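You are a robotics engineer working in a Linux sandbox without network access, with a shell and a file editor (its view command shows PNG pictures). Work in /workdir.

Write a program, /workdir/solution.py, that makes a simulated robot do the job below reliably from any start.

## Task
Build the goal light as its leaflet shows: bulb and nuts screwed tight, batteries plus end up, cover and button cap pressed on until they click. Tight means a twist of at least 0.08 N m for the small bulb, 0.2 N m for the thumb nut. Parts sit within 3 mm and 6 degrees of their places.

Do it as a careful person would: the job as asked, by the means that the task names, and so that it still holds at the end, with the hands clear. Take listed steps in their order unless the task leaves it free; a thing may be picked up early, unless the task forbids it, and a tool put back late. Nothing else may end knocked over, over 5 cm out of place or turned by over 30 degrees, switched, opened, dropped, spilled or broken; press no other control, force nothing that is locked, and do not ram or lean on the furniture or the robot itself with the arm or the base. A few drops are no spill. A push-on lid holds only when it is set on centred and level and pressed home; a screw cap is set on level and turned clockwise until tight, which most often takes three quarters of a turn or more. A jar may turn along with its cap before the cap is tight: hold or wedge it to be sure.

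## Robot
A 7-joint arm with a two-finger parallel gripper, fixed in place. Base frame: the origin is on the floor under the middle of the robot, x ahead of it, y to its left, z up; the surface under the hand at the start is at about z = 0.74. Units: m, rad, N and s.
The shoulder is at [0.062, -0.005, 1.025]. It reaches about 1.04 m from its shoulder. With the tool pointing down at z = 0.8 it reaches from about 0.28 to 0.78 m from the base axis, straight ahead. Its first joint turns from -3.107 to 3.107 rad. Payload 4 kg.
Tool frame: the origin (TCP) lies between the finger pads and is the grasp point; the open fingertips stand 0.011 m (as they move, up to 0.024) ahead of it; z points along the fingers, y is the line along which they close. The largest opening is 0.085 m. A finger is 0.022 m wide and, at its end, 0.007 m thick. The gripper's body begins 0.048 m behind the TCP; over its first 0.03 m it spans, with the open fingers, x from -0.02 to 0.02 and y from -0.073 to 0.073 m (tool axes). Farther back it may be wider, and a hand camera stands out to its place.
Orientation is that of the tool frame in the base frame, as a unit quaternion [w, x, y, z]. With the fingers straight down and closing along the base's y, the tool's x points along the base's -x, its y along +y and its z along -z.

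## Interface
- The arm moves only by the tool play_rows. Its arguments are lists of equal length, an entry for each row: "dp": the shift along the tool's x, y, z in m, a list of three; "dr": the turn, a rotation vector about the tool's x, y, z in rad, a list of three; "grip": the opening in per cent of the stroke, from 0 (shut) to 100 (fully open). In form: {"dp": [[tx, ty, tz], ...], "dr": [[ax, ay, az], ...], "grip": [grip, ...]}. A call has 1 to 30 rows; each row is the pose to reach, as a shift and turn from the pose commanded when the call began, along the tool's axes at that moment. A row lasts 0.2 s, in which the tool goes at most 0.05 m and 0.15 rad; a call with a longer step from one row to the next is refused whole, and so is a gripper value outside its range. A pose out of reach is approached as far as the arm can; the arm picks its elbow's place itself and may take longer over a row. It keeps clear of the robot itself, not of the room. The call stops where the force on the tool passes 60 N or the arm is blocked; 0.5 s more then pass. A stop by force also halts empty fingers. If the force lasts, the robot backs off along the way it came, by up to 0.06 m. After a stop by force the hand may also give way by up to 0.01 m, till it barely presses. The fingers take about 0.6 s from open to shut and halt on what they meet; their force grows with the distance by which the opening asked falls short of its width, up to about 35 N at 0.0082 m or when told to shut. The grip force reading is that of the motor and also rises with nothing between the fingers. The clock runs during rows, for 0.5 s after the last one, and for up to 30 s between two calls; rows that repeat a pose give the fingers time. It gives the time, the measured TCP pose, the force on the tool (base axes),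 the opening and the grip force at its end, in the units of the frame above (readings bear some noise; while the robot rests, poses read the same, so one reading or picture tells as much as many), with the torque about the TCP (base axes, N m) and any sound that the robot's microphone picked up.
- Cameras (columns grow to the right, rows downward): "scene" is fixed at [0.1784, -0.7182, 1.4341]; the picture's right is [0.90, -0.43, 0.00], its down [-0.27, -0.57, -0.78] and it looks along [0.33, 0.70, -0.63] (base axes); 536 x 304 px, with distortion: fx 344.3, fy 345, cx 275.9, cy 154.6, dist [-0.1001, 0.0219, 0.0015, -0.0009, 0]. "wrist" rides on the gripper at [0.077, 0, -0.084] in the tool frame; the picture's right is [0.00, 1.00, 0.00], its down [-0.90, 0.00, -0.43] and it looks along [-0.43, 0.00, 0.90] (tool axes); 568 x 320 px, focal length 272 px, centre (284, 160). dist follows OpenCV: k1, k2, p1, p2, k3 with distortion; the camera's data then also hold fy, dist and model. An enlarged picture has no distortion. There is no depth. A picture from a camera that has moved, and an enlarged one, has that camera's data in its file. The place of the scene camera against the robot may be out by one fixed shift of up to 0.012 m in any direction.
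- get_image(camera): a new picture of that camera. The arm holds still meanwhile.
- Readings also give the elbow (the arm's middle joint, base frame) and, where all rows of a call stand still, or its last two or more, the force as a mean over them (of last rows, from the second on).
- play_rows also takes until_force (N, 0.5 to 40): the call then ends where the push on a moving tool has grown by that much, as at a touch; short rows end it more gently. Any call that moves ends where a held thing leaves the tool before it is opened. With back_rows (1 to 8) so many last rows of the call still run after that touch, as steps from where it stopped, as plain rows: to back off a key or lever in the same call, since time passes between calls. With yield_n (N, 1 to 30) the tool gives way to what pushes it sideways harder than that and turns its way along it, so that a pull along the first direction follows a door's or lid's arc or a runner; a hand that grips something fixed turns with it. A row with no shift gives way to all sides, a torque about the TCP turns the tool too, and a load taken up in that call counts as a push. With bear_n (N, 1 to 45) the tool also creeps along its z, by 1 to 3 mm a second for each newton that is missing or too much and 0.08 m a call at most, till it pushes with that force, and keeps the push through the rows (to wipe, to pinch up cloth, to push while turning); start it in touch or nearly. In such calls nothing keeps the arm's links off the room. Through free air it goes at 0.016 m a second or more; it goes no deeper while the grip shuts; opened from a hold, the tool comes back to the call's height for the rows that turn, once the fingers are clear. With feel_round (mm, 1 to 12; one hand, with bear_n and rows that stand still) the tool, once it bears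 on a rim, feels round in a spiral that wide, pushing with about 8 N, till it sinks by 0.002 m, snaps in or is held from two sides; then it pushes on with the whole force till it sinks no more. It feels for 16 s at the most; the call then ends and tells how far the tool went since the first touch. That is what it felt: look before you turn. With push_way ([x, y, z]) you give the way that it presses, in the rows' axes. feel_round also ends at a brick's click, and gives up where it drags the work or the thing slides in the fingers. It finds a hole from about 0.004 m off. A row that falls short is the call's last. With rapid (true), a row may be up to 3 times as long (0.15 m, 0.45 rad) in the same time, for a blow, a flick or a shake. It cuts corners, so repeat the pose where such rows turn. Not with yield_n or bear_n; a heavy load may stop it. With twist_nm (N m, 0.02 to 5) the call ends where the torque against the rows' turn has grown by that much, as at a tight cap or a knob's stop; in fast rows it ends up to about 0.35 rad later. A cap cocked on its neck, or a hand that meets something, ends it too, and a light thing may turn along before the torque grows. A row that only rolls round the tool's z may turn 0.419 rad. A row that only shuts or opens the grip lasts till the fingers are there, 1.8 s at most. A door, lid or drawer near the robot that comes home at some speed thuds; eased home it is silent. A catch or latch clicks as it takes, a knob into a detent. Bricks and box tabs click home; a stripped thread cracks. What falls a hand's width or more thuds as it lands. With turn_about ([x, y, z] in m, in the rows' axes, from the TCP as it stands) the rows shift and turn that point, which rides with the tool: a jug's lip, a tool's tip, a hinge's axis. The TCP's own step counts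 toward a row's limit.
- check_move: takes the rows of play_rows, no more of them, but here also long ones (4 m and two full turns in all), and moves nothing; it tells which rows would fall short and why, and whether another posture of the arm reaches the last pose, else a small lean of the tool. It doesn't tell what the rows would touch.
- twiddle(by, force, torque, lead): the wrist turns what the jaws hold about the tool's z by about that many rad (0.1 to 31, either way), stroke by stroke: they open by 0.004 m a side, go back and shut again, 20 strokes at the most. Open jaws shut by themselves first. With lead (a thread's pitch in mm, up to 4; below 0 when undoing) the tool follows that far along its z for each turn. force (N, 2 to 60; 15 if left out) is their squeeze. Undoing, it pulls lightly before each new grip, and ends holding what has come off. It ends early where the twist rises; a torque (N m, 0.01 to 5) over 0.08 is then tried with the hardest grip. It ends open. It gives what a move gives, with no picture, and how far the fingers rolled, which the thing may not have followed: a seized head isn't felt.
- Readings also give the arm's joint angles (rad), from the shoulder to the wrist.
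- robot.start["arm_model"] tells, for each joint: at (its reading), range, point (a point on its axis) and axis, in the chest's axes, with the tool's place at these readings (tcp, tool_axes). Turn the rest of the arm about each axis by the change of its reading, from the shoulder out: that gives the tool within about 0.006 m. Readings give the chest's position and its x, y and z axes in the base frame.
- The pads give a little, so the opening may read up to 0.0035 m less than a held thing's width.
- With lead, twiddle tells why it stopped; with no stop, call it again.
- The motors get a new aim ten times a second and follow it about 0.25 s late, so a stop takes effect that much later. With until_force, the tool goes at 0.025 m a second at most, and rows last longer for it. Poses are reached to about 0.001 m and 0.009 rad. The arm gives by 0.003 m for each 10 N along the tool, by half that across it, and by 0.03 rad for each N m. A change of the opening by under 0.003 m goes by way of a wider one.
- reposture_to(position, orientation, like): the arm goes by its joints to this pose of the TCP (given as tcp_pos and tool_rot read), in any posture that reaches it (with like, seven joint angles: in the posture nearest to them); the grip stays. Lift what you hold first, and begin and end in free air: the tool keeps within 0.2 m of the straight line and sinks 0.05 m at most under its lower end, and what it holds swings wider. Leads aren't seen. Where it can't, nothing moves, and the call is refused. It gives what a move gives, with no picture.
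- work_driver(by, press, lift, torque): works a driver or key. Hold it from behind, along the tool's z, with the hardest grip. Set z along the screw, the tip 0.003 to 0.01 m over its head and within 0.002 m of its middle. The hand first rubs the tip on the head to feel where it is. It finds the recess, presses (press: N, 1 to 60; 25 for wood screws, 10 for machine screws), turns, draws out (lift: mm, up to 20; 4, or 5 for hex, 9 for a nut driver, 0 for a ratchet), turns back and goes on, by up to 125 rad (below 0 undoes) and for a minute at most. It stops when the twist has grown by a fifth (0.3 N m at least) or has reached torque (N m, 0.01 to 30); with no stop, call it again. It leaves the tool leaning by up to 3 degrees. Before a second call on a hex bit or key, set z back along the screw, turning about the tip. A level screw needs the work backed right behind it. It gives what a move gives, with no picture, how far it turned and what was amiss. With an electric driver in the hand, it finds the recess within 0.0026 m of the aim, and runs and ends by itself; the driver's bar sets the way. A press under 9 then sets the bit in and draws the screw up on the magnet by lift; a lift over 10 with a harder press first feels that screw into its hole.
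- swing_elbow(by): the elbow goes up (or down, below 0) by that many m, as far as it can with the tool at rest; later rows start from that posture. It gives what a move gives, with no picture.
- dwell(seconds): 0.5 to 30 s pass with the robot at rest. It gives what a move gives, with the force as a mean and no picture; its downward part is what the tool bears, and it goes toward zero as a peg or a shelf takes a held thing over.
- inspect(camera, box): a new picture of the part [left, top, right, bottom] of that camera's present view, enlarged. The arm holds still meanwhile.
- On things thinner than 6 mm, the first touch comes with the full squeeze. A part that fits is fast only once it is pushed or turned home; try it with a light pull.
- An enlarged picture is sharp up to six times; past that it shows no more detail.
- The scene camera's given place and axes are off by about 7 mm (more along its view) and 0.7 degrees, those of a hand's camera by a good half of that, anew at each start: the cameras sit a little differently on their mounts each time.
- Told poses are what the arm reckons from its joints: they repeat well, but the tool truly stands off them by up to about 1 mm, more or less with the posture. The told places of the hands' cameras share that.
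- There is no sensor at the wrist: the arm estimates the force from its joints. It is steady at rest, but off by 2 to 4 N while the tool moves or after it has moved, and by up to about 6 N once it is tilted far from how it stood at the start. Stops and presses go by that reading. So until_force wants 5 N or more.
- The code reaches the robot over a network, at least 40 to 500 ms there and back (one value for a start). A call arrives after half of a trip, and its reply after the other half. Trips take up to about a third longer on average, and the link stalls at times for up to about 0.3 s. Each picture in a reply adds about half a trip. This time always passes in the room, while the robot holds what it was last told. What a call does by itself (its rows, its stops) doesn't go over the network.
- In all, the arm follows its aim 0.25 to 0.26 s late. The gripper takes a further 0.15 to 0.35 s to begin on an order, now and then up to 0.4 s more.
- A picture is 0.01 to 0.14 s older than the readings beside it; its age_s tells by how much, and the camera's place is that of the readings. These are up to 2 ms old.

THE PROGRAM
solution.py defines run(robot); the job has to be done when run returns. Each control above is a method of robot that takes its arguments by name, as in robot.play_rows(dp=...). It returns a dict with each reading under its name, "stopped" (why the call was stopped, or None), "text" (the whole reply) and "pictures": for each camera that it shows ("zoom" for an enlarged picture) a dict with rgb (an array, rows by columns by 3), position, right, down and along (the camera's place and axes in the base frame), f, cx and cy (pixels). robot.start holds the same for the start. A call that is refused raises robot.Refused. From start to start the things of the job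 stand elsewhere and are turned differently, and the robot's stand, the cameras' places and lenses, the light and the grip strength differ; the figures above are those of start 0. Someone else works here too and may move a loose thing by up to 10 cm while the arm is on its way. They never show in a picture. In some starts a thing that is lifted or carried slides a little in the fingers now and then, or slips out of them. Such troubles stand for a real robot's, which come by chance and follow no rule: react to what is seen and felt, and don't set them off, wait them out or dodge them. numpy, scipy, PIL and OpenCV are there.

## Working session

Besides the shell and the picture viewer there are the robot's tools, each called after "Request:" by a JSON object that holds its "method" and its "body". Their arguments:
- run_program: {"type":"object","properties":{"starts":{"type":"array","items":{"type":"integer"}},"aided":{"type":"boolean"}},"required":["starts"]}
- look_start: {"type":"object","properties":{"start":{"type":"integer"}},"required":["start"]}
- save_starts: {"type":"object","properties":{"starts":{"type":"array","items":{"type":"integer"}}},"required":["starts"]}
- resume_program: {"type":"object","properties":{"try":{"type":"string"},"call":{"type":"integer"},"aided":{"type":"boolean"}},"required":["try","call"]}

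Start 0 reads:
t: 0.0
tcp_pos: [0.4297, 0.291, 1.0237]
tool_rot: [0.0, 0.0, 1.0, 0.0]
force: [0.0, 0.0, 0.0]
moment: [0.0, 0.0, 0.0]
opening: 0.0852
grip_force: 0.1
joint angles: [0.48, 0.424, -0.283, 1.408, 0.119, 1.325, 2.374]
elbow: [0.2149, 0.0739, 1.4089]
chest position: [-0.0, -0.0001, 1.0248]
chest axes: [[1.0, 0.0, 0.0], [0.0, 1.0, 0.0], [0.0, 0.0, 1.0]]
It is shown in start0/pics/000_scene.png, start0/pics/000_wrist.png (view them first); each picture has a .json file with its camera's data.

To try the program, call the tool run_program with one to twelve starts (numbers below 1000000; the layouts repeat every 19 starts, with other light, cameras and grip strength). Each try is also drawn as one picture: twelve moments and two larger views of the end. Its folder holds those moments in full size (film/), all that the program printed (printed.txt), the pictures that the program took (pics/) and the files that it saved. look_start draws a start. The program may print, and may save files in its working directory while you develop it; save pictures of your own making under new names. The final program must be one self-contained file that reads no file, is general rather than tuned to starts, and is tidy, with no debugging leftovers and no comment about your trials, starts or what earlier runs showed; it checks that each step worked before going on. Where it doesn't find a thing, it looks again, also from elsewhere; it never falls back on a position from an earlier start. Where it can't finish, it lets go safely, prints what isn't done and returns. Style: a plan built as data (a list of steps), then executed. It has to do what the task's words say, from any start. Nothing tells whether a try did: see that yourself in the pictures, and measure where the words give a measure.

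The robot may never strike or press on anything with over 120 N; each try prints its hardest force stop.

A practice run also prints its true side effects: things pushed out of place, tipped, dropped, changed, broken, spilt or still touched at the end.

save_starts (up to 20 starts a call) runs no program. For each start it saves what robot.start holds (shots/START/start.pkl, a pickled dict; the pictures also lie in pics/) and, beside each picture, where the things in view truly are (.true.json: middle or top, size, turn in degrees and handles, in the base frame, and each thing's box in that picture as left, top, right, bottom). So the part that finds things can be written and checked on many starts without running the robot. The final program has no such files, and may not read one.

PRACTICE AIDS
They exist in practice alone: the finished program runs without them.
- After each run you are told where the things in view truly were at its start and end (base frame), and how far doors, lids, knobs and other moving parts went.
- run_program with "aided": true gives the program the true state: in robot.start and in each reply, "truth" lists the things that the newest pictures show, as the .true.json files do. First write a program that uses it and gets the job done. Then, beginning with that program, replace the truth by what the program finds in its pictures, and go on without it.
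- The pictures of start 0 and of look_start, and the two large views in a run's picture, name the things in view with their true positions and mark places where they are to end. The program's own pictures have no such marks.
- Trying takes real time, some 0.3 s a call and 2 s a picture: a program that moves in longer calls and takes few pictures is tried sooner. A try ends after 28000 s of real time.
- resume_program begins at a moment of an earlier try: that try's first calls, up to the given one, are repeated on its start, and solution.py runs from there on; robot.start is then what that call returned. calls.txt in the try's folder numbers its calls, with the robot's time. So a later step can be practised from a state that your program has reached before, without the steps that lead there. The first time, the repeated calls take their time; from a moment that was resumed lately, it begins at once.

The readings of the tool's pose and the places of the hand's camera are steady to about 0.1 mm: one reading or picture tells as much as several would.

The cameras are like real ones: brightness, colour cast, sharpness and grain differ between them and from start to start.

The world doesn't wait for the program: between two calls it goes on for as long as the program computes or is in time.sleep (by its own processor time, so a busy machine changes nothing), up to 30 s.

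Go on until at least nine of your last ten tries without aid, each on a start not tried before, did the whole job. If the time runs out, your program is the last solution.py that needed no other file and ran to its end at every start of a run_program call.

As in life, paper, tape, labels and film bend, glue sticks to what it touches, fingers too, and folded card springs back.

```bash
cd /workdir; ls -laR . | head -50; cat start0/pics/*.json; nproc; free -g
```

```text
.:
total 16
drwxr-xr-x  4 agent agent 4096 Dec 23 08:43 .
drwxr-xr-x 22 root  root  4096 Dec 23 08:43 ..
drwxr-xr-x  2 agent agent 4096 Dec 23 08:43 pics
drwxr-xr-x  3 agent agent 4096 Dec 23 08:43 start0

./pics:
total 8
drwxr-xr-x 2 agent agent 4096 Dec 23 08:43 .
drwxr-xr-x 4 agent agent 4096 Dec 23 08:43 ..

./start0:
total 12
drwxr-xr-x 3 agent agent 4096 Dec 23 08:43 .
drwxr-xr-x 4 agent agent 4096 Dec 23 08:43 ..
drwxr-xr-x 2 agent agent 4096 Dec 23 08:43 pics

./start0/pics:
total 560
drwxr-xr-x 2 agent agent   4096 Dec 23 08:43 .
drwxr-xr-x 3 agent agent   4096 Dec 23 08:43 ..
-rw-r--r-- 1 agent agent    278 Jan  1  1970 000_scene.json
-rw-r--r-- 1 agent agent 283063 Jan  1  1970 000_scene.png
-rw-r--r-- 1 agent agent    197 Jan  1  1970 000_wrist.json
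-rw-r--r-- 1 agent agent 266339 Jan  1  1970 000_wrist.png
{"position": [0.1784, -0.7182, 1.4341], "right": [0.9045, -0.4265, 0.0], "down": [-0.2684, -0.5692, -0.7771], "along": [0.3315, 0.7029, -0.6293], "f": 344.3, "cx": 275.9, "cy": 154.6, "fy": 345.0, "dist": [-0.1001, 0.0219, 0.0015, -0.0009, 0], "model": "radial", "age_s": 0.091}{"position": [0.3545, 0.2908, 1.1083], "right": [-0.0006, 1.0, -0.0019], "down": [0.9022, 0.0014, 0.4313], "along": [0.4313, -0.0015, -0.9022], "f": 271.8, "cx": 284.0, "cy": 160.0, "age_s": 0.039}2
               total        used        free      shared  buff/cache   available
Mem:               3           0           3           0           0           3
Swap:              0           0           0
```

View /workdir/start0/pics/000_scene.png

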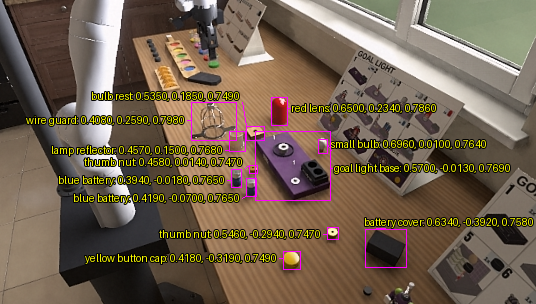

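View /workdir/start0/pics/000_wrist.png

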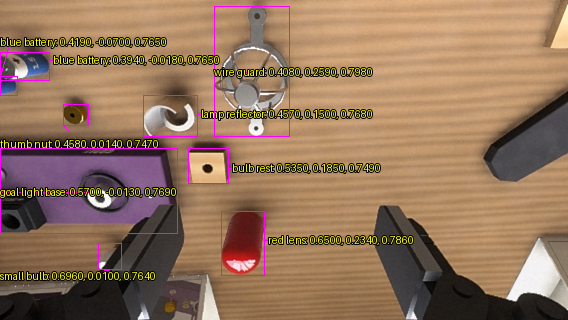

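Request:
{"method": "save_starts", "body": {"starts": [0,1,2,3,4,5,6,7,8,9,10,11,12,13,14,15,16,17,18]}}

```text
shots/0: start.pkl, pics/000_scene.true.json, pics/000_wrist.true.json
shots/1: start.pkl, pics/000_scene.true.json, pics/000_wrist.true.json
shots/2: start.pkl, pics/000_scene.true.json, pics/000_wrist.true.json
shots/3: start.pkl, pics/000_scene.true.json, pics/000_wrist.true.json
shots/4: start.pkl, pics/000_scene.true.json, pics/000_wrist.true.json
shots/5: start.pkl, pics/000_scene.true.json, pics/000_wrist.true.json
shots/6: start.pkl, pics/000_scene.true.json, pics/000_wrist.true.json
shots/7: start.pkl, pics/000_scene.true.json, pics/000_wrist.true.json
shots/8: start.pkl, pics/000_scene.true.json, pics/000_wrist.true.json
shots/9: start.pkl, pics/000_scene.true.json, pics/000_wrist.true.json
shots/10: start.pkl, pics/000_scene.true.json, pics/000_wrist.true.json
shots/11: start.pkl, pics/000_scene.true.json, pics/000_wrist.true.json
shots/12: start.pkl, pics/000_scene.true.json, pics/000_wrist.true.json
shots/13: start.pkl, pics/000_scene.true.json, pics/000_wrist.true.json
shots/14: start.pkl, pics/000_scene.true.json, pics/000_wrist.true.json
shots/15: start.pkl, pics/000_scene.true.json, pics/000_wrist.true.json
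shots/16: start.pkl, pics/000_scene.true.json, pics/000_wrist.true.json
shots/17: start.pkl, pics/000_scene.true.json, pics/000_wrist.true.json
shots/18: start.pkl, pics/000_scene.true.json, pics/000_wrist.true.json
```

```bash
cd /workdir; ls -R shots | head -30; cat shots/0/pics/*.true.json; python3 -c "
import pickle
d=pickle.load(open('shots/0/start.pkl','rb'))
for k,v in d.items():
    if k!='pictures': print(k,v)
for k,v in d['pictures'].items():
    print(k,{a:(b if a!='rgb' else b.shape) for a,b in v.items()})
"; python3 -V; pip list 2>/dev/null
```

```text
shots:
0
1
10
11
12
13
14
15
16
17
18
2
3
4
5
6
7
8
9

shots/0:
pics
start.pkl

shots/0/pics:
000_scene.json
000_scene.png
000_scene.true.json
000_wrist.json
{"time_s": 0.0, "things": [{"name": "lamp reflector", "centre": [0.457, 0.15, 0.768], "size": [0.047, 0.047, 0.056], "yaw": 130.0, "tilt": 0, "foot_top_z": [0.74, 0.796], "box": [229, 131, 245, 151]}, {"name": "red lens", "centre": [0.65, 0.234, 0.786], "size": [0.058, 0.058, 0.092], "yaw": 146.0, "tilt": 0, "foot_top_z": [0.74, 0.832], "box": [271, 97, 287, 125]}, {"name": "wire guard", "centre": [0.408, 0.259, 0.798], "size": [0.162, 0.084, 0.117], "yaw": -2.0, "tilt": 0, "foot_top_z": [0.74, 0.857], "box": [191, 102, 236, 140]}, {"name": "blue battery", "centre": [0.394, -0.018, 0.765], "size": [0.026, 0.026, 0.05], "yaw": -57.0, "tilt": 0, "foot_top_z": [0.74, 0.79], "box": [231, 169, 241, 187]}, {"name": "blue battery", "centre": [0.419, -0.07, 0.765], "size": [0.026, 0.026, 0.05], "yaw": 151.0, "tilt": 0, "foot_top_z": [0.74, 0.79], "box": [246, 178, 256, 196]}, {"name": "small bulb", "centre": [0.696, 0.01, 0.764], "size": [0.028, 0.028, 0.048], "yaw": -66.0, "tilt": 0, "foot_top_z": [0.74, 0.788], "box": [318, 139, 327, 153]}, {"name": "thumb nut",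 "centre": [0.546, -0.294, 0.747], "size": [0.026, 0.026, 0.015], "yaw": 96.0, "tilt": 0, "foot_top_z": [0.74, 0.755], "box": [327, 227, 338, 239]}, {"name": "thumb nut", "centre": [0.458, 0.014, 0.747], "size": [0.026, 0.026, 0.015], "yaw": -93.0, "tilt": 0, "foot_top_z": [0.74, 0.755], "box": [249, 165, 257, 173]}, {"name": "battery cover", "centre": [0.634, -0.392, 0.758], "size": [0.077, 0.047, 0.037], "yaw": 118.0, "tilt": 0, "foot_top_z": [0.74, 0.777], "box": [365, 229, 406, 267]}, {"name": "yellow button cap", "centre": [0.418, -0.319, 0.749], "size": [0.04, 0.04, 0.018], "yaw": 132.0, "tilt": 0, "foot_top_z": [0.74, 0.758], "box": [283, 251, 300, 269]}, {"name": "bulb rest", "centre": [0.535, 0.185, 0.749], "size": [0.05, 0.05, 0.018], "yaw": -90.0, "tilt": 0, "foot_top_z": [0.74, 0.758], "box": [246, 126, 264, 140]}, {"name": "goal light base", "centre": [0.57, -0.013, 0.769], "size": [0.275, 0.12, 0.058], "yaw": -90.0, "tilt": 0, "foot_top_z": [0.74, 0.798], "box": [255, 131, 330, 200]}]}{"time_s": 0.0, "things": [{"name": "lamp reflector", "centre": [0.457, 0.15, 0.768], "size": [0.047, 0.047, 0.056], "yaw": 130.0, "tilt": 0, "foot_top_z": [0.74, 0.796], "box": [143, 95, 197, 136]}, {"name": "red lens", "centre": [0.65, 0.234, 0.786], "size": [0.058, 0.058, 0.092], "yaw": 146.0, "tilt": 0, "foot_top_z": [0.74, 0.832], "box": [221, 211, 264, 275]}, {"name": "wire guard", "centre": [0.408, 0.259, 0.798], "size": [0.162, 0.084, 0.117], "yaw": -2.0, "tilt": 0, "foot_top_z": [0.74, 0.857], "box": [214, 6, 289, 136]}, {"name": "blue battery", "centre": [0.394, -0.018, 0.765], "size": [0.026, 0.026, 0.05], "yaw": -57.0, "tilt": 0, "foot_top_z": [0.74, 0.79], "box": [0, 52, 49, 80]}, {"name": "blue battery", "centre": [0.419, -0.07, 0.765], "size": [0.026, 0.026, 0.05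], "yaw": 151.0, "tilt": 0, "foot_top_z": [0.74, 0.79], "box": [0, 76, 17, 95]}, {"name": "small bulb", "centre": [0.696, 0.01, 0.764], "size": [0.028, 0.028, 0.048], "yaw": -66.0, "tilt": 0, "foot_top_z": [0.74, 0.788], "box": [98, 243, 121, 269]}, {"name": "thumb nut", "centre": [0.546, -0.294, 0.747], "size": [0.026, 0.026, 0.015], "yaw": 96.0, "tilt": 0, "foot_top_z": [0.74, 0.755]}, {"name": "thumb nut", "centre": [0.458, 0.014, 0.747], "size": [0.026, 0.026, 0.015], "yaw": -93.0, "tilt": 0, "foot_top_z": [0.74, 0.755], "box": [63, 104, 88, 125]}, {"name": "battery cover", "centre": [0.634, -0.392, 0.758], "size": [0.077, 0.047, 0.037], "yaw": 118.0, "tilt": 0, "foot_top_z": [0.74, 0.777]}, {"name": "yellow button cap", "centre": [0.418, -0.319, 0.749], "size": [0.04, 0.04, 0.018], "yaw": 132.0, "tilt": 0, "foot_top_z": [0.74, 0.758]}, {"name": "bulb rest", "centre": [0.535, 0.185, 0.749], "size": [0.05, 0.05, 0.018], "yaw": -90.0, "tilt": 0, "foot_top_z": [0.74, 0.758], "box": [188, 148, 228, 183]}, {"name": "goal light base", "centre": [0.57, -0.013, 0.769], "size": [0.275, 0.12, 0.058], "yaw": -90.0, "tilt": 0, "foot_top_z": [0.74, 0.798], "box": [0, 148, 177, 233]}]}stopped None
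text t: 0.0
tcp_pos: [0.4297, 0.291, 1.0237]
tool_rot: [0.0, 0.0, 1.0, 0.0]
force: [0.0, 0.0, 0.0]
moment: [0.0, 0.0, 0.0]
opening: 0.0852
grip_force: 0.1
joint angles: [0.48, 0.424, -0.283, 1.408, 0.119, 1.325, 2.374]
elbow: [0.2149, 0.0739, 1.4089]
chest position: [-0.0, -0.0001, 1.0248]
chest axes: [[1.0, 0.0, 0.0], [0.0, 1.0, 0.0], [0.0, 0.0, 1.0]]
t 0.0
tcp_pos [0.4297, 0.291, 1.0237]
tool_rot [0.0, 0.0, 1.0, 0.0]
force [0.0, 0.0, 0.0]
moment [0.0, 0.0, 0.0]
opening 0.0852
grip_force 0.1
joint angles [0.48, 0.424, -0.283, 1.408, 0.119, 1.325, 2.374]
elbow [0.2149, 0.0739, 1.4089]
chest position [-0.0, -0.0001, 1.0248]
chest axes [[1.0, 0.0, 0.0], [0.0, 1.0, 0.0], [0.0, 0.0, 1.0]]
arm_model {'at': [0.48066, 0.42429, -0.28187, 1.40918, 0.11833, 1.32453, 2.37435], 'range': [[-3.05433, 3.05433], [-2.19911, 2.19911], [-3.05433, 3.05433], [0.03491, 2.53073], [-3.05433, 3.05433], [-2.04204, 2.04204], [-3.05433, 3.05433]], 'point': [[0.06, 0.0, -0.1284], [0.0625, -0.0048, 0.0], [0.1422, 0.0296, 0.1917], [0.2147, 0.0743, 0.3842], [0.3559, 0.2194, 0.3342], [0.4297, 0.2909, 0.3084], [0.4296, 0.291, 0.1409]], 'axis': [[0.0, 0.0, 1.0], [-0.4624, 0.8867, 0.0], [-0.365, -0.1903, -0.9114], [-0.6689, 0.7345, 0.1145], [-0.6979, -0.6735, 0.2436], [-0.6945, 0.7195, 0.0], [-0.0002, -0.0002, 1.0]], 'slides': [False, False, False, False, False, False, False], 'tcp': [0.4296, 0.2911, -0.0011], 'tool_axes': [[-1.0, -0.0004, -0.0002], [-0.0004, 1.0, 0.0002], [0.0002, 0.0002, -1.0]]}
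scene {'position': array([ 0.1784, -0.7182,  1.4341]), 'right': array([ 0.9045, -0.4265,  0.    ]), 'down': array([-0.2684, -0.5692, -0.7771]), 'along': array([ 0.3315,  0.7029, -0.6293]), 'f': 344.3, 'cx': 275.9, 'cy': 154.6, 'fy': 345.0, 'dist': array([-0.1001,  0.0219,  0.0015, -0.0009,  0.    ]), 'model': 'radial', 'age_s': 0.091, 'rgb': (304, 536, 3)}
wrist {'position': array([0.3545, 0.2908, 1.1083]), 'right': array([-6.0e-04,  1.0e+00, -1.9e-03]), 'down': array([0.9022, 0.0014, 0.4313]), 'along': array([ 0.4313, -0.0015, -0.9022]), 'f': 271.8, 'cx': 284.0, 'cy': 160.0, 'age_s': 0.039, 'rgb': (320, 568, 3)}
Python 3.13.15
```

```bash
cd /workdir; mkdir -p tools view; cat > tools/sheet.py <<'E'
import pickle, numpy as np, cv2, json
for part,rng in enumerate([range(0,6),range(6,12),range(12,19)]):
    rows=[]
    for s in rng:
        d=pickle.load(open(f'shots/{s}/start.pkl','rb'))
        a=d['pictures']['scene']['rgb']; b=d['pictures']['wrist']['rgb']
        a=cv2.copyMakeBorder(a,0,320-a.shape[0],0,0,cv2.BORDER_CONSTANT)
        r=np.hstack([a,b]).copy()
        cv2.putText(r,str(s),(5,25),0,0.9,(255,255,0),2)
        rows.append(r)
    if len(rows)%2: rows.append(np.zeros_like(rows[0]))
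    n=len(rows)//2
    im=np.hstack([np.vstack(rows[:n]),np.vstack(rows[n:])])
    cv2.imwrite(f'view/sheet{part}.png',im[:,:,::-1])
for s in range(19):
    d=pickle.load(open(f'shots/{s}/start.pkl','rb'))
    print('start',s,d['tcp_pos'],d['tool_rot'],d['pictures']['scene']['position'],d['pictures']['wrist']['f'],d['pictures']['wrist']['rgb'].shape, d['joint angles'])
    t=json.load(open(f'shots/{s}/pics/000_scene.true.json'))
    for x in t['things']:
        print('   ',x['name'],x['centre'],x['size'],x['yaw'],x['tilt'],x['foot_top_z'],{k:v for k,v in x.items() if k not in('name','centre','size','yaw','tilt','foot_top_z','box')})
E
python3 tools/sheet.py; python3 -c "import numpy,scipy,cv2,PIL; print(numpy.__version__,scipy.__version__,cv2.__version__,PIL.__version__)"; python3 -c "import matplotlib"; python3 -c "import torch"; python3 -c "import sklearn"; which gcc g++
```

```text
start 0 [0.4297, 0.291, 1.0237] [0.0, 0.0, 1.0, 0.0] [ 0.1784 -0.7182  1.4341] 271.8 (320, 568, 3) [0.48, 0.424, -0.283, 1.408, 0.119, 1.325, 2.374]
    lamp reflector [0.457, 0.15, 0.768] [0.047, 0.047, 0.056] 130.0 0 [0.74, 0.796] {}
    red lens [0.65, 0.234, 0.786] [0.058, 0.058, 0.092] 146.0 0 [0.74, 0.832] {}
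    wire guard [0.408, 0.259, 0.798] [0.162, 0.084, 0.117] -2.0 0 [0.74, 0.857] {}
    blue battery [0.394, -0.018, 0.765] [0.026, 0.026, 0.05] -57.0 0 [0.74, 0.79] {}
    blue battery [0.419, -0.07, 0.765] [0.026, 0.026, 0.05] 151.0 0 [0.74, 0.79] {}
    small bulb [0.696, 0.01, 0.764] [0.028, 0.028, 0.048] -66.0 0 [0.74, 0.788] {}
    thumb nut [0.546, -0.294, 0.747] [0.026, 0.026, 0.015] 96.0 0 [0.74, 0.755] {}
    thumb nut [0.458, 0.014, 0.747] [0.026, 0.026, 0.015] -93.0 0 [0.74, 0.755] {}
    battery cover [0.634, -0.392, 0.758] [0.077, 0.047, 0.037] 118.0 0 [0.74, 0.777] {}
    yellow button cap [0.418, -0.319, 0.749] [0.04, 0.04, 0.018] 132.0 0 [0.74, 0.758] {}
    bulb rest [0.535, 0.185, 0.749] [0.05, 0.05, 0.018] -90.0 0 [0.74, 0.758] {}
    goal light base [0.57, -0.013, 0.769] [0.275, 0.12, 0.058] -90.0 0 [0.74, 0.798] {}
start 1 [0.4274, 0.1699, 1.0126] [0.0, 0.0, 1.0, 0.0] [ 0.0495 -0.9139  1.6023] 271.8 (320, 568, 3) [-0.096, 0.347, -0.719, 1.642, 0.239, 1.243, 2.471]
    lamp reflector [0.626, 0.309, 0.768] [0.047, 0.047, 0.056] -49.0 0 [0.74, 0.796] {}
    red lens [0.384, 0.409, 0.786] [0.058, 0.058, 0.092] 41.0 0 [0.74, 0.832] {}
    wire guard [0.611, 0.523, 0.798] [0.162, 0.084, 0.117] -11.0 0 [0.74, 0.857] {}
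    blue battery [0.475, 0.057, 0.765] [0.026, 0.026, 0.05] 100.0 0 [0.74, 0.79] {}
    blue battery [0.412, 0.029, 0.765] [0.026, 0.026, 0.05] -38.0 0 [0.74, 0.79] {}
    small bulb [0.718, 0.317, 0.764] [0.028, 0.028, 0.048] 178.0 0 [0.74, 0.788] {}
    thumb nut [0.48, -0.08, 0.747] [0.026, 0.026, 0.015] 173.0 0 [0.74, 0.755] {}
    thumb nut [0.672, 0.111, 0.747] [0.026, 0.026, 0.015] 137.0 0 [0.74, 0.755] {}
    battery cover [0.604, -0.297, 0.758] [0.077, 0.047, 0.037] 125.0 0 [0.74, 0.777] {}
    yellow button cap [0.633, -0.156, 0.749] [0.04, 0.04, 0.018] 48.0 0 [0.74, 0.758] {}
    goal light base [0.57, 0.087, 0.769] [0.275, 0.12, 0.058] -90.0 0 [0.74, 0.798] {}
    bulb rest [0.535, 0.285, 0.749] [0.05, 0.05, 0.018] -90.0 0 [0.74, 0.758] {}
start 2 [0.4511, 0.0893, 1.0974] [0.0, 0.0, 1.0, 0.0] [0.2241 1.1437 1.6708] 271.8 (320, 568, 3) [-0.503, 0.372, -1.061, 1.429, 0.323, 1.525, 2.599]
    lamp reflector [0.745, 0.486, 0.768] [0.047, 0.047, 0.056] 60.0 0 [0.74, 0.796] {}
    red lens [0.4, 0.178, 0.786] [0.058, 0.058, 0.092] 142.0 0 [0.74, 0.832] {}
    wire guard [0.486, 0.464, 0.798] [0.162, 0.084, 0.117] -113.0 0 [0.74, 0.857] {}
    blue battery [0.633, -0.161, 0.765] [0.026, 0.026, 0.05] 98.0 0 [0.74, 0.79] {}
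    blue battery [0.753, 0.087, 0.765] [0.026, 0.026, 0.05] 121.0 0 [0.74, 0.79] {}
    small bulb [0.756, 0.36, 0.764] [0.028, 0.028, 0.048] 163.0 0 [0.74, 0.788] {}
    thumb nut [0.401, -0.095, 0.747] [0.026, 0.026, 0.015] -29.0 0 [0.74, 0.755] {}
    thumb nut [0.474, 0.013, 0.747] [0.026, 0.026, 0.015] -18.0 0 [0.74, 0.755] {}
    battery cover [0.648, -0.24, 0.758] [0.077, 0.047, 0.037] 94.0 0 [0.74, 0.777] {}
    yellow button cap [0.743, -0.102, 0.749] [0.04, 0.04, 0.018] 94.0 0 [0.74, 0.758] {}
    goal light base [0.62, 0.087, 0.769] [0.275, 0.12, 0.058] -90.0 0 [0.74, 0.798] {}
    bulb rest [0.585, 0.285, 0.749] [0.05, 0.05, 0.018] -90.0 0 [0.74, 0.758] {}
start 3 [0.3346, 0.3154, 1.0088] [0.0, 0.0, 1.0, 0.001] [ 0.0118 -0.5169  1.3562] 271.8 (320, 568, 3) [0.834, 0.297, -0.021, 1.627, 0.007, 1.216, 2.285]
    lamp reflector [0.774, 0.383, 0.768] [0.047, 0.047, 0.056] 7.0 0 [0.74, 0.796] {}
    red lens [0.39, 0.203, 0.786] [0.058, 0.058, 0.092] -73.0 0 [0.74, 0.832] {}
    wire guard [0.593, 0.49, 0.798] [0.162, 0.084, 0.117] 80.0 0 [0.74, 0.857] {}
    blue battery [0.473, -0.176, 0.765] [0.026, 0.026, 0.05] -103.0 0 [0.74, 0.79] {}
    blue battery [0.478, -0.053, 0.765] [0.026, 0.026, 0.05] 92.0 0 [0.74, 0.79] {}
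    small bulb [0.684, 0.194, 0.764] [0.028, 0.028, 0.048] 2.0 0 [0.74, 0.788] {}
    thumb nut [0.626, -0.132, 0.747] [0.026, 0.026, 0.015] 7.0 0 [0.74, 0.755] {}
    thumb nut [0.536, -0.038, 0.747] [0.026, 0.026, 0.015] -155.0 0 [0.74, 0.755] {}
    battery cover [0.63, -0.297, 0.758] [0.077, 0.047, 0.037] -38.0 0 [0.74, 0.777] {}
    yellow button cap [0.375, -0.192, 0.749] [0.04, 0.04, 0.018] 148.0 0 [0.74, 0.758] {}
    bulb rest [0.535, 0.335, 0.749] [0.05, 0.05, 0.018] -90.0 0 [0.74, 0.758] {}
    goal light base [0.57, 0.137, 0.769] [0.275, 0.12, 0.058] -90.0 0 [0.74, 0.798] {}
start 4 [0.4734, -0.2081, 1.0389] [0.001, 0.0, 1.0, -0.001] [-0.0322  0.5627  1.4123] 271.8 (320, 568, 3) [-0.024, 0.421, 0.682, 1.428, -0.265, 1.386, -2.429]
    lamp reflector [0.416, 0.077, 0.768] [0.047, 0.047, 0.056] 73.0 0 [0.74, 0.796] {}
    red lens [0.672, 0.313, 0.786] [0.058, 0.058, 0.092] -31.0 0 [0.74, 0.832] {}
    wire guard [0.49, 0.324, 0.798] [0.162, 0.084, 0.117] 147.0 0 [0.74, 0.857] {}
    blue battery [0.663, -0.195, 0.765] [0.026, 0.026, 0.05] -152.0 0 [0.74, 0.79] {}
    blue battery [0.697, -0.144, 0.765] [0.026, 0.026, 0.05] -164.0 0 [0.74, 0.79] {}
    small bulb [0.382, -0.085, 0.764] [0.028, 0.028, 0.048] -159.0 0 [0.74, 0.788] {}
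    thumb nut [0.539, -0.192, 0.747] [0.026, 0.026, 0.015] -152.0 0 [0.74, 0.755] {}
    thumb nut [0.748, -0.289, 0.747] [0.026, 0.026, 0.015] 173.0 0 [0.74, 0.755] {}
    battery cover [0.602, -0.328, 0.758] [0.077, 0.047, 0.037] 146.0 0 [0.74, 0.777] {}
    yellow button cap [0.452, -0.253, 0.749] [0.04, 0.04, 0.018] -15.0 0 [0.74, 0.758] {}
    goal light base [0.57, -0.013, 0.769] [0.275, 0.12, 0.058] -90.0 0 [0.74, 0.798] {}
2.3.5 1.16.1 4.12.0 12.3.0Traceback (most recent call last):
  File "/workdir/tools/sheet.py", line 20, in <module>
    print('   ',x['name'],x['centre'],x['size'],x['yaw'],x['tilt'],x['foot_top_z'],{k:v for k,v in x.items() if k not in('name','centre','size','yaw','tilt','foot_top_z','box')})
                                      ~^^^^^^^^
KeyError: 'size'
Traceback (most recent call last):
  File "<string>", line 1, in <module>
    import matplotlib
ModuleNotFoundError: No module named 'matplotlib'
Traceback (most recent call last):
  File "<string>", line 1, in <module>
    import torch
ModuleNotFoundError: No module named 'torch'
Traceback (most recent call last):
  File "<string>", line 1, in <module>
    import sklearn
ModuleNotFoundError: No module named 'sklearn'
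which: no gcc in (/usr/local/sbin:/usr/local/bin:/usr/sbin:/usr/bin:/sbin:/bin)
which: no g++ in (/usr/local/sbin:/usr/local/bin:/usr/sbin:/usr/bin:/sbin:/bin)
```

```bash
cd /workdir; cat > tools/lst.py <<'E'
import pickle, numpy as np, cv2, json
for s in range(19):
    d=pickle.load(open(f'shots/{s}/start.pkl','rb'))
    print('start',s,d['tcp_pos'],d['pictures']['scene']['position'],d['pictures']['scene']['f'],d['pictures']['wrist']['f'], d['joint angles'])
    t=json.load(open(f'shots/{s}/pics/000_scene.true.json'))
    print('   ','; '.join(f"{x['name'].split()[-1]} {x.get('centre',x)} {x.get('yaw','')}{' TILT%s'%x['tilt'] if x.get('tilt') else ''}" for x in t['things']).replace(', ',','))
E
python3 tools/lst.py
```

```text
start 0 [0.4297, 0.291, 1.0237] [ 0.1784 -0.7182  1.4341] 344.3 271.8 [0.48, 0.424, -0.283, 1.408, 0.119, 1.325, 2.374]
    reflector [0.457,0.15,0.768] 130.0; lens [0.65,0.234,0.786] 146.0; guard [0.408,0.259,0.798] -2.0; battery [0.394,-0.018,0.765] -57.0; battery [0.419,-0.07,0.765] 151.0; bulb [0.696,0.01,0.764] -66.0; nut [0.546,-0.294,0.747] 96.0; nut [0.458,0.014,0.747] -93.0; cover [0.634,-0.392,0.758] 118.0; cap [0.418,-0.319,0.749] 132.0; rest [0.535,0.185,0.749] -90.0; base [0.57,-0.013,0.769] -90.0
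start 1 [0.4274, 0.1699, 1.0126] [ 0.0495 -0.9139  1.6023] 387.9 271.8 [-0.096, 0.347, -0.719, 1.642, 0.239, 1.243, 2.471]
    reflector [0.626,0.309,0.768] -49.0; lens [0.384,0.409,0.786] 41.0; guard [0.611,0.523,0.798] -11.0; battery [0.475,0.057,0.765] 100.0; battery [0.412,0.029,0.765] -38.0; bulb [0.718,0.317,0.764] 178.0; nut [0.48,-0.08,0.747] 173.0; nut [0.672,0.111,0.747] 137.0; cover [0.604,-0.297,0.758] 125.0; cap [0.633,-0.156,0.749] 48.0; base [0.57,0.087,0.769] -90.0; rest [0.535,0.285,0.749] -90.0
start 2 [0.4511, 0.0893, 1.0974] [0.2241 1.1437 1.6708] 387.9 271.8 [-0.503, 0.372, -1.061, 1.429, 0.323, 1.525, 2.599]
    reflector [0.745,0.486,0.768] 60.0; lens [0.4,0.178,0.786] 142.0; guard [0.486,0.464,0.798] -113.0; battery [0.633,-0.161,0.765] 98.0; battery [0.753,0.087,0.765] 121.0; bulb [0.756,0.36,0.764] 163.0; nut [0.401,-0.095,0.747] -29.0; nut [0.474,0.013,0.747] -18.0; cover [0.648,-0.24,0.758] 94.0; cap [0.743,-0.102,0.749] 94.0; base [0.62,0.087,0.769] -90.0; rest [0.585,0.285,0.749] -90.0
start 3 [0.3346, 0.3154, 1.0088] [ 0.0118 -0.5169  1.3562] 330.7 271.8 [0.834, 0.297, -0.021, 1.627, 0.007, 1.216, 2.285]
    reflector [0.774,0.383,0.768] 7.0; lens [0.39,0.203,0.786] -73.0; guard [0.593,0.49,0.798] 80.0; battery [0.473,-0.176,0.765] -103.0; battery [0.478,-0.053,0.765] 92.0; bulb [0.684,0.194,0.764] 2.0; nut [0.626,-0.132,0.747] 7.0; nut [0.536,-0.038,0.747] -155.0; cover [0.63,-0.297,0.758] -38.0; cap [0.375,-0.192,0.749] 148.0; rest [0.535,0.335,0.749] -90.0; base [0.57,0.137,0.769] -90.0
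start 4 [0.4734, -0.2081, 1.0389] [-0.0322  0.5627  1.4123] 387.9 271.8 [-0.024, 0.421, 0.682, 1.428, -0.265, 1.386, -2.429]
    reflector [0.416,0.077,0.768] 73.0; lens [0.672,0.313,0.786] -31.0; guard [0.49,0.324,0.798] 147.0; battery [0.663,-0.195,0.765] -152.0; battery [0.697,-0.144,0.765] -164.0; bulb [0.382,-0.085,0.764] -159.0; nut [0.539,-0.192,0.747] -152.0; nut [0.748,-0.289,0.747] 173.0; cover [0.602,-0.328,0.758] 146.0; cap [0.452,-0.253,0.749] -15.0; base [0.57,-0.013,0.769] -90.0; spring [0.55,-0.535,0.855] ; puck [0.535,-0.46,0.745] -90.0; body [0.544,-0.535,0.786] -90.0
start 5 [0.4508, 0.0898, 1.0953] [-0.0685  0.9661  2.1818] 387.9 271.8 [-0.555, 0.424, -1.192, 1.433, 0.393, 1.545, 2.527]
    reflector [0.441,0.394,0.768] 180.0; lens [0.864,0.328,0.786] 158.0; guard [0.617,0.391,0.798] 98.0; battery [0.672,-0.199,0.765] 6.0; battery [0.779,-0.292,0.765] 89.0; bulb [0.493,0.211,0.764] -76.0; nut [0.723,0.036,0.747] -13.0; nut [0.494,-0.126,0.747] 156.0; cover [0.578,-0.335,0.758] 96.0; cap [0.612,-0.192,0.749] 60.0; base [0.62,0.037,0.769] -90.0; rest [0.585,0.235,0.749] -90.0
start 6 [0.4592, -0.0257, 1.0256] [ 0.2573 -0.7463  1.4702] 356.9 271.8 [2.169, -0.862, 1.368, 1.672, 0.843, 1.656, 2.334]
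    reflector [0.662,0.235,0.768] 36.0; lens [0.848,0.307,0.786] 91.0; guard [0.444,0.227,0.798] -88.0; battery [0.722,-0.094,0.765] -130.0; battery [0.662,-0.236,0.765] -113.0; bulb [0.843,0.14,0.764] 165.0; nut [0.589,-0.298,0.747] -19.0; nut [0.759,-0.372,0.747] 146.0; cover [0.672,-0.354,0.758] -71.0; cap [0.385,-0.273,0.749] 55.0; base [0.62,-0.013,0.769] -90.0; rest [0.585,0.185,0.749] -90.0
start 7 [0.4249, 0.1661, 1.0245] [ 0.3445 -0.5489  1.9587] 362.1 271.8 [-0.192, 0.358, -0.848, 1.623, 0.278, 1.286, 2.438]
    reflector [0.731,0.081,0.768] 80.0; lens [0.752,0.342,0.786] -27.0; guard [0.536,0.552,0.798] 91.0; battery [0.647,-0.148,0.765] -2.0; battery [0.487,0.056,0.765] 94.0; bulb [0.744,0.167,0.764] 163.0; nut [0.375,-0.001,0.747] 155.0; nut [0.656,-0.234,0.747] 149.0; cover [0.365,-0.142,0.758] 137.0; cap [0.729,-0.065,0.749] -97.0; rest [0.585,0.285,0.749] -90.0; base [0.62,0.087,0.769] -90.0
start 8 [0.5416, -0.0472, 1.0207] [0.1465 0.7827 1.4975] 386.1 271.8 [0.339, 0.492, 0.712, 1.393, -0.319, 1.374, -2.765]
    reflector [0.405,0.265,0.768] -3.0; lens [0.701,0.297,0.786] -105.0; guard [0.558,0.486,0.798] -105.0; battery [0.622,-0.356,0.765] -138.0; battery [0.45,0.056,0.765] 126.0; bulb [0.474,0.185,0.764] 113.0; nut [0.68,0.073,0.747] -4.0; nut [0.475,-0.035,0.747] 23.0; cover [0.556,-0.163,0.758] 150.0; cap [0.55,-0.285,0.749] 71.0; base [0.57,0.087,0.769] -90.0; leaflet [0.858,0.027,0.873] -95.0; puck [0.535,-0.36,0.745] -90.0; spring [0.55,-0.435,0.855] ; rest [0.535,0.285,0.749] -90.0
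start 9 [0.4806, -0.2535, 1.0071] [0.1338 0.6993 1.3609] 387.9 271.8 [-0.161, 0.504, 0.627, 1.396, -0.295, 1.335, -2.346]
    reflector [0.397,0.161,0.768] -159.0; lens [0.786,0.27,0.786] -137.0; guard [0.54,0.301,0.798] 1.0; battery [0.4,0.001,0.765] -62.0; battery [0.618,-0.264,0.765] 2.0; bulb [0.671,0.007,0.764] -91.0; nut [0.57,-0.257,0.747] 58.0; nut [0.496,-0.222,0.747] 154.0; cover [0.783,-0.364,0.758] 67.0; cap [0.444,-0.353,0.749] -59.0; spring [0.55,-0.535,0.855] ; puck [0.535,-0.46,0.745] -90.0; base [0.57,-0.013,0.769] -90.0; body [0.544,-0.535,0.786] -90.0
start 10 [0.5196, -0.1592, 1.0024] [-0.045   0.877   1.7646] 387.9 271.8 [0.094, 0.51, 0.698, 1.426, -0.328, 1.325, -2.52]
    reflector [0.458,0.221,0.768] 154.0; lens [0.695,0.373,0.786] -67.0; guard [0.494,0.438,0.798] 14.0; battery [0.437,0.084,0.765] -4.0; battery [0.681,-0.07,0.765] -95.0; bulb [0.582,0.547,0.764] -56.0; nut [0.684,0.101,0.747] 174.0; nut [0.453,-0.049,0.747] 0.0; cover [0.553,-0.19,0.758] -43.0; cap [0.397,-0.2,0.749] 87.0; spring [0.55,-0.385,0.855] ; puck [0.535,-0.31,0.745] -90.0; body [0.544,-0.385,0.786] -90.0; base [0.57,0.137,0.769] -90.0; plinth [0.555,-0.5,0.752] -90.0
start 11 [0.3636, -0.2821, 1.0261] [-0.1623  0.9109  1.788 ] 387.9 271.8 [-0.644, 0.274, 0.141, 1.604, -0.04, 1.267, -2.347]
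    reflector [0.562,0.29,0.768] 69.0; lens [0.621,0.45,0.786] 152.0; guard [0.433,0.444,0.798] -84.0; battery [0.682,-0.186,0.765] 163.0; battery [0.707,-0.256,0.765] -78.0; bulb [0.628,0.057,0.764] 169.0; nut [0.35,-0.291,0.747] 64.0; nut [0.632,-0.098,0.747] -155.0; cover [0.539,-0.183,0.758] 175.0; cap [0.365,-0.056,0.749] 135.0; body [0.494,-0.435,0.786] -90.0; puck [0.485,-0.36,0.745] -90.0; plinth [0.505,-0.55,0.752] -90.0
start 12 [0.499, -0.2126, 1.0042] [0.1735 0.9398 1.9513] 387.9 271.8 [-0.061, 0.501, 0.635, 1.414, -0.298, 1.325, -2.435]
    reflector [0.403,0.26,0.768] 91.0; lens [0.7,0.206,0.786] -177.0; guard [0.593,0.587,0.798] -32.0; battery [0.432,-0.221,0.765] -11.0; battery [0.546,-0.134,0.765] 40.0; bulb [0.536,0.464,0.764] 155.0; nut [0.473,0.188,0.747] 28.0; nut [0.334,-0.064,0.747] -74.0; cover [0.618,-0.103,0.758] 82.0; cap [0.429,0.072,0.749] -160.0; spring [0.55,-0.385,0.855] ; puck [0.535,-0.31,0.745] -90.0; body [0.544,-0.385,0.786] -90.0; plinth [0.555,-0.5,0.752] -90.0; base [0.57,0.137,0.769] -90.0
start 13 [0.2778, 0.3666, 1.0399] [ 0.403  -0.7038  1.4378] 302.5 271.8 [1.03, 0.293, -0.003, 1.529, 0.002, 1.319, 2.108]
    reflector [0.345,0.228,0.768] 10.0; lens [0.758,0.533,0.786] -158.0; guard [0.481,0.536,0.798] 157.0; battery [0.73,-0.111,0.765] 13.0; battery [0.724,0.101,0.765] -42.0; bulb [0.75,0.295,0.764] -18.0; nut [0.504,0.125,0.747] -129.0; nut [0.523,-0.004,0.747] -175.0; cover [0.66,-0.283,0.758] -114.0; cap [0.578,-0.161,0.749] 44.0; rest [0.585,0.335,0.749] -90.0
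start 14 [0.4912, -0.232, 1.0615] [-0.0125  0.8168  1.8713] 387.9 271.8 [-0.134, 0.468, 0.607, 1.265, -0.26, 1.487, -2.429]
    reflector [0.498,0.191,0.768] 139.0; lens [0.777,0.363,0.786] 90.0; guard [0.747,0.489,0.798] -3.0; battery [0.714,-0.161,0.765] 64.0; battery [0.536,-0.163,0.765] 162.0; bulb [0.732,0.152,0.764] 12.0; nut [0.697,-0.297,0.747] 149.0; nut [0.448,0.097,0.747] 121.0; cover [0.401,-0.199,0.758] 159.0; cap [0.724,-0.033,0.749] 146.0; spring [0.6,-0.485,0.855] ; puck [0.585,-0.41,0.745] -90.0; body [0.594,-0.485,0.786] -90.0; base [0.62,0.037,0.769] -90.0
start 15 [0.4604, -0.0242, 1.0654] [0.2722 0.833  1.7874] 387.9 271.8 [2.15, -0.733, 1.433, 1.571, 0.73, 1.662, 2.457]
    reflector [0.737,0.191,0.768] -1.0; lens [0.402,0.207,0.786] 110.0; guard [0.675,0.328,0.798] 28.0; battery [0.703,-0.283,0.765] 169.0; battery [0.734,-0.115,0.765] 135.0; bulb [0.729,-0.011,0.764] -124.0; nut [0.705,-0.231,0.747] -155.0; nut [0.61,-0.318,0.747] -110.0; cover [0.524,-0.221,0.758] 126.0; cap [0.758,-0.362,0.749] -138.0; base [0.62,-0.013,0.769] -90.0; rest [0.585,0.185,0.749] -90.0
start 16 [0.5246, 0.0713, 1.0128] [-0.1854 -0.7719  2.2318] 387.9 271.8 [-0.401, 0.579, -0.944, 1.421, 0.469, 1.379, 2.588]
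    reflector [0.407,-0.058,0.768] 179.0; lens [0.657,0.205,0.786] -130.0; guard [0.445,0.35,0.798] 4.0; battery [0.799,-0.231,0.765] -62.0; battery [0.515,-0.252,0.765] 113.0; bulb [0.459,0.024,0.764] -33.0; nut [0.717,-0.341,0.747] 163.0; nut [0.684,-0.138,0.747] -30.0; cover [0.711,-0.213,0.758] 95.0; cap [0.434,-0.358,0.749] -110.0; base [0.57,-0.013,0.769] -90.0; rest [0.535,0.185,0.749] -90.0; leaflet [0.859,0.069,0.873] -97.0
start 17 [0.4768, -0.2613, 1.0621] [0.1215 0.5266 1.6794] 362.7 271.8 [-0.208, 0.469, 0.599, 1.257, -0.258, 1.489, -2.367]
    reflector [0.497,0.158,0.768] -146.0; lens [0.418,0.314,0.786] 152.0; guard [0.673,0.557,0.798] 156.0; battery [0.769,0.07,0.765] -15.0; battery [0.666,-0.163,0.765] 153.0; bulb [0.565,0.212,0.764] 119.0; nut [0.73,-0.215,0.747] -32.0; nut [0.778,0.015,0.747] -106.0; cover [0.775,-0.068,0.758] 98.0; cap [0.626,-0.064,0.749] -126.0; spring [0.65,-0.385,0.855] ; body [0.644,-0.385,0.786] -90.0; puck [0.635,-0.31,0.745] -90.0; plinth [0.655,-0.5,0.752] -90.0
start 18 [0.4452, 0.1156, 1.0517] [0.3409 0.6763 1.6238] 318.7 271.8 [-0.466, 0.428, -1.115, 1.55, 0.387, 1.407, 2.464]
    reflector [0.618,0.34,0.768] -145.0; lens [0.402,0.216,0.786] -17.0; guard [0.447,0.465,0.798] 21.0; battery [0.673,0.099,0.765] 75.0; battery [0.573,-0.034,0.765] 12.0; bulb [0.709,0.422,0.764] -136.0; nut [0.692,-0.042,0.747] 123.0; nut [0.404,0.069,0.747] 79.0; cover [0.756,-0.142,0.758] 22.0; cap [0.368,-0.009,0.749] -124.0; base [0.57,0.137,0.769] -90.0; rest [0.535,0.335,0.749] -90.0
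```

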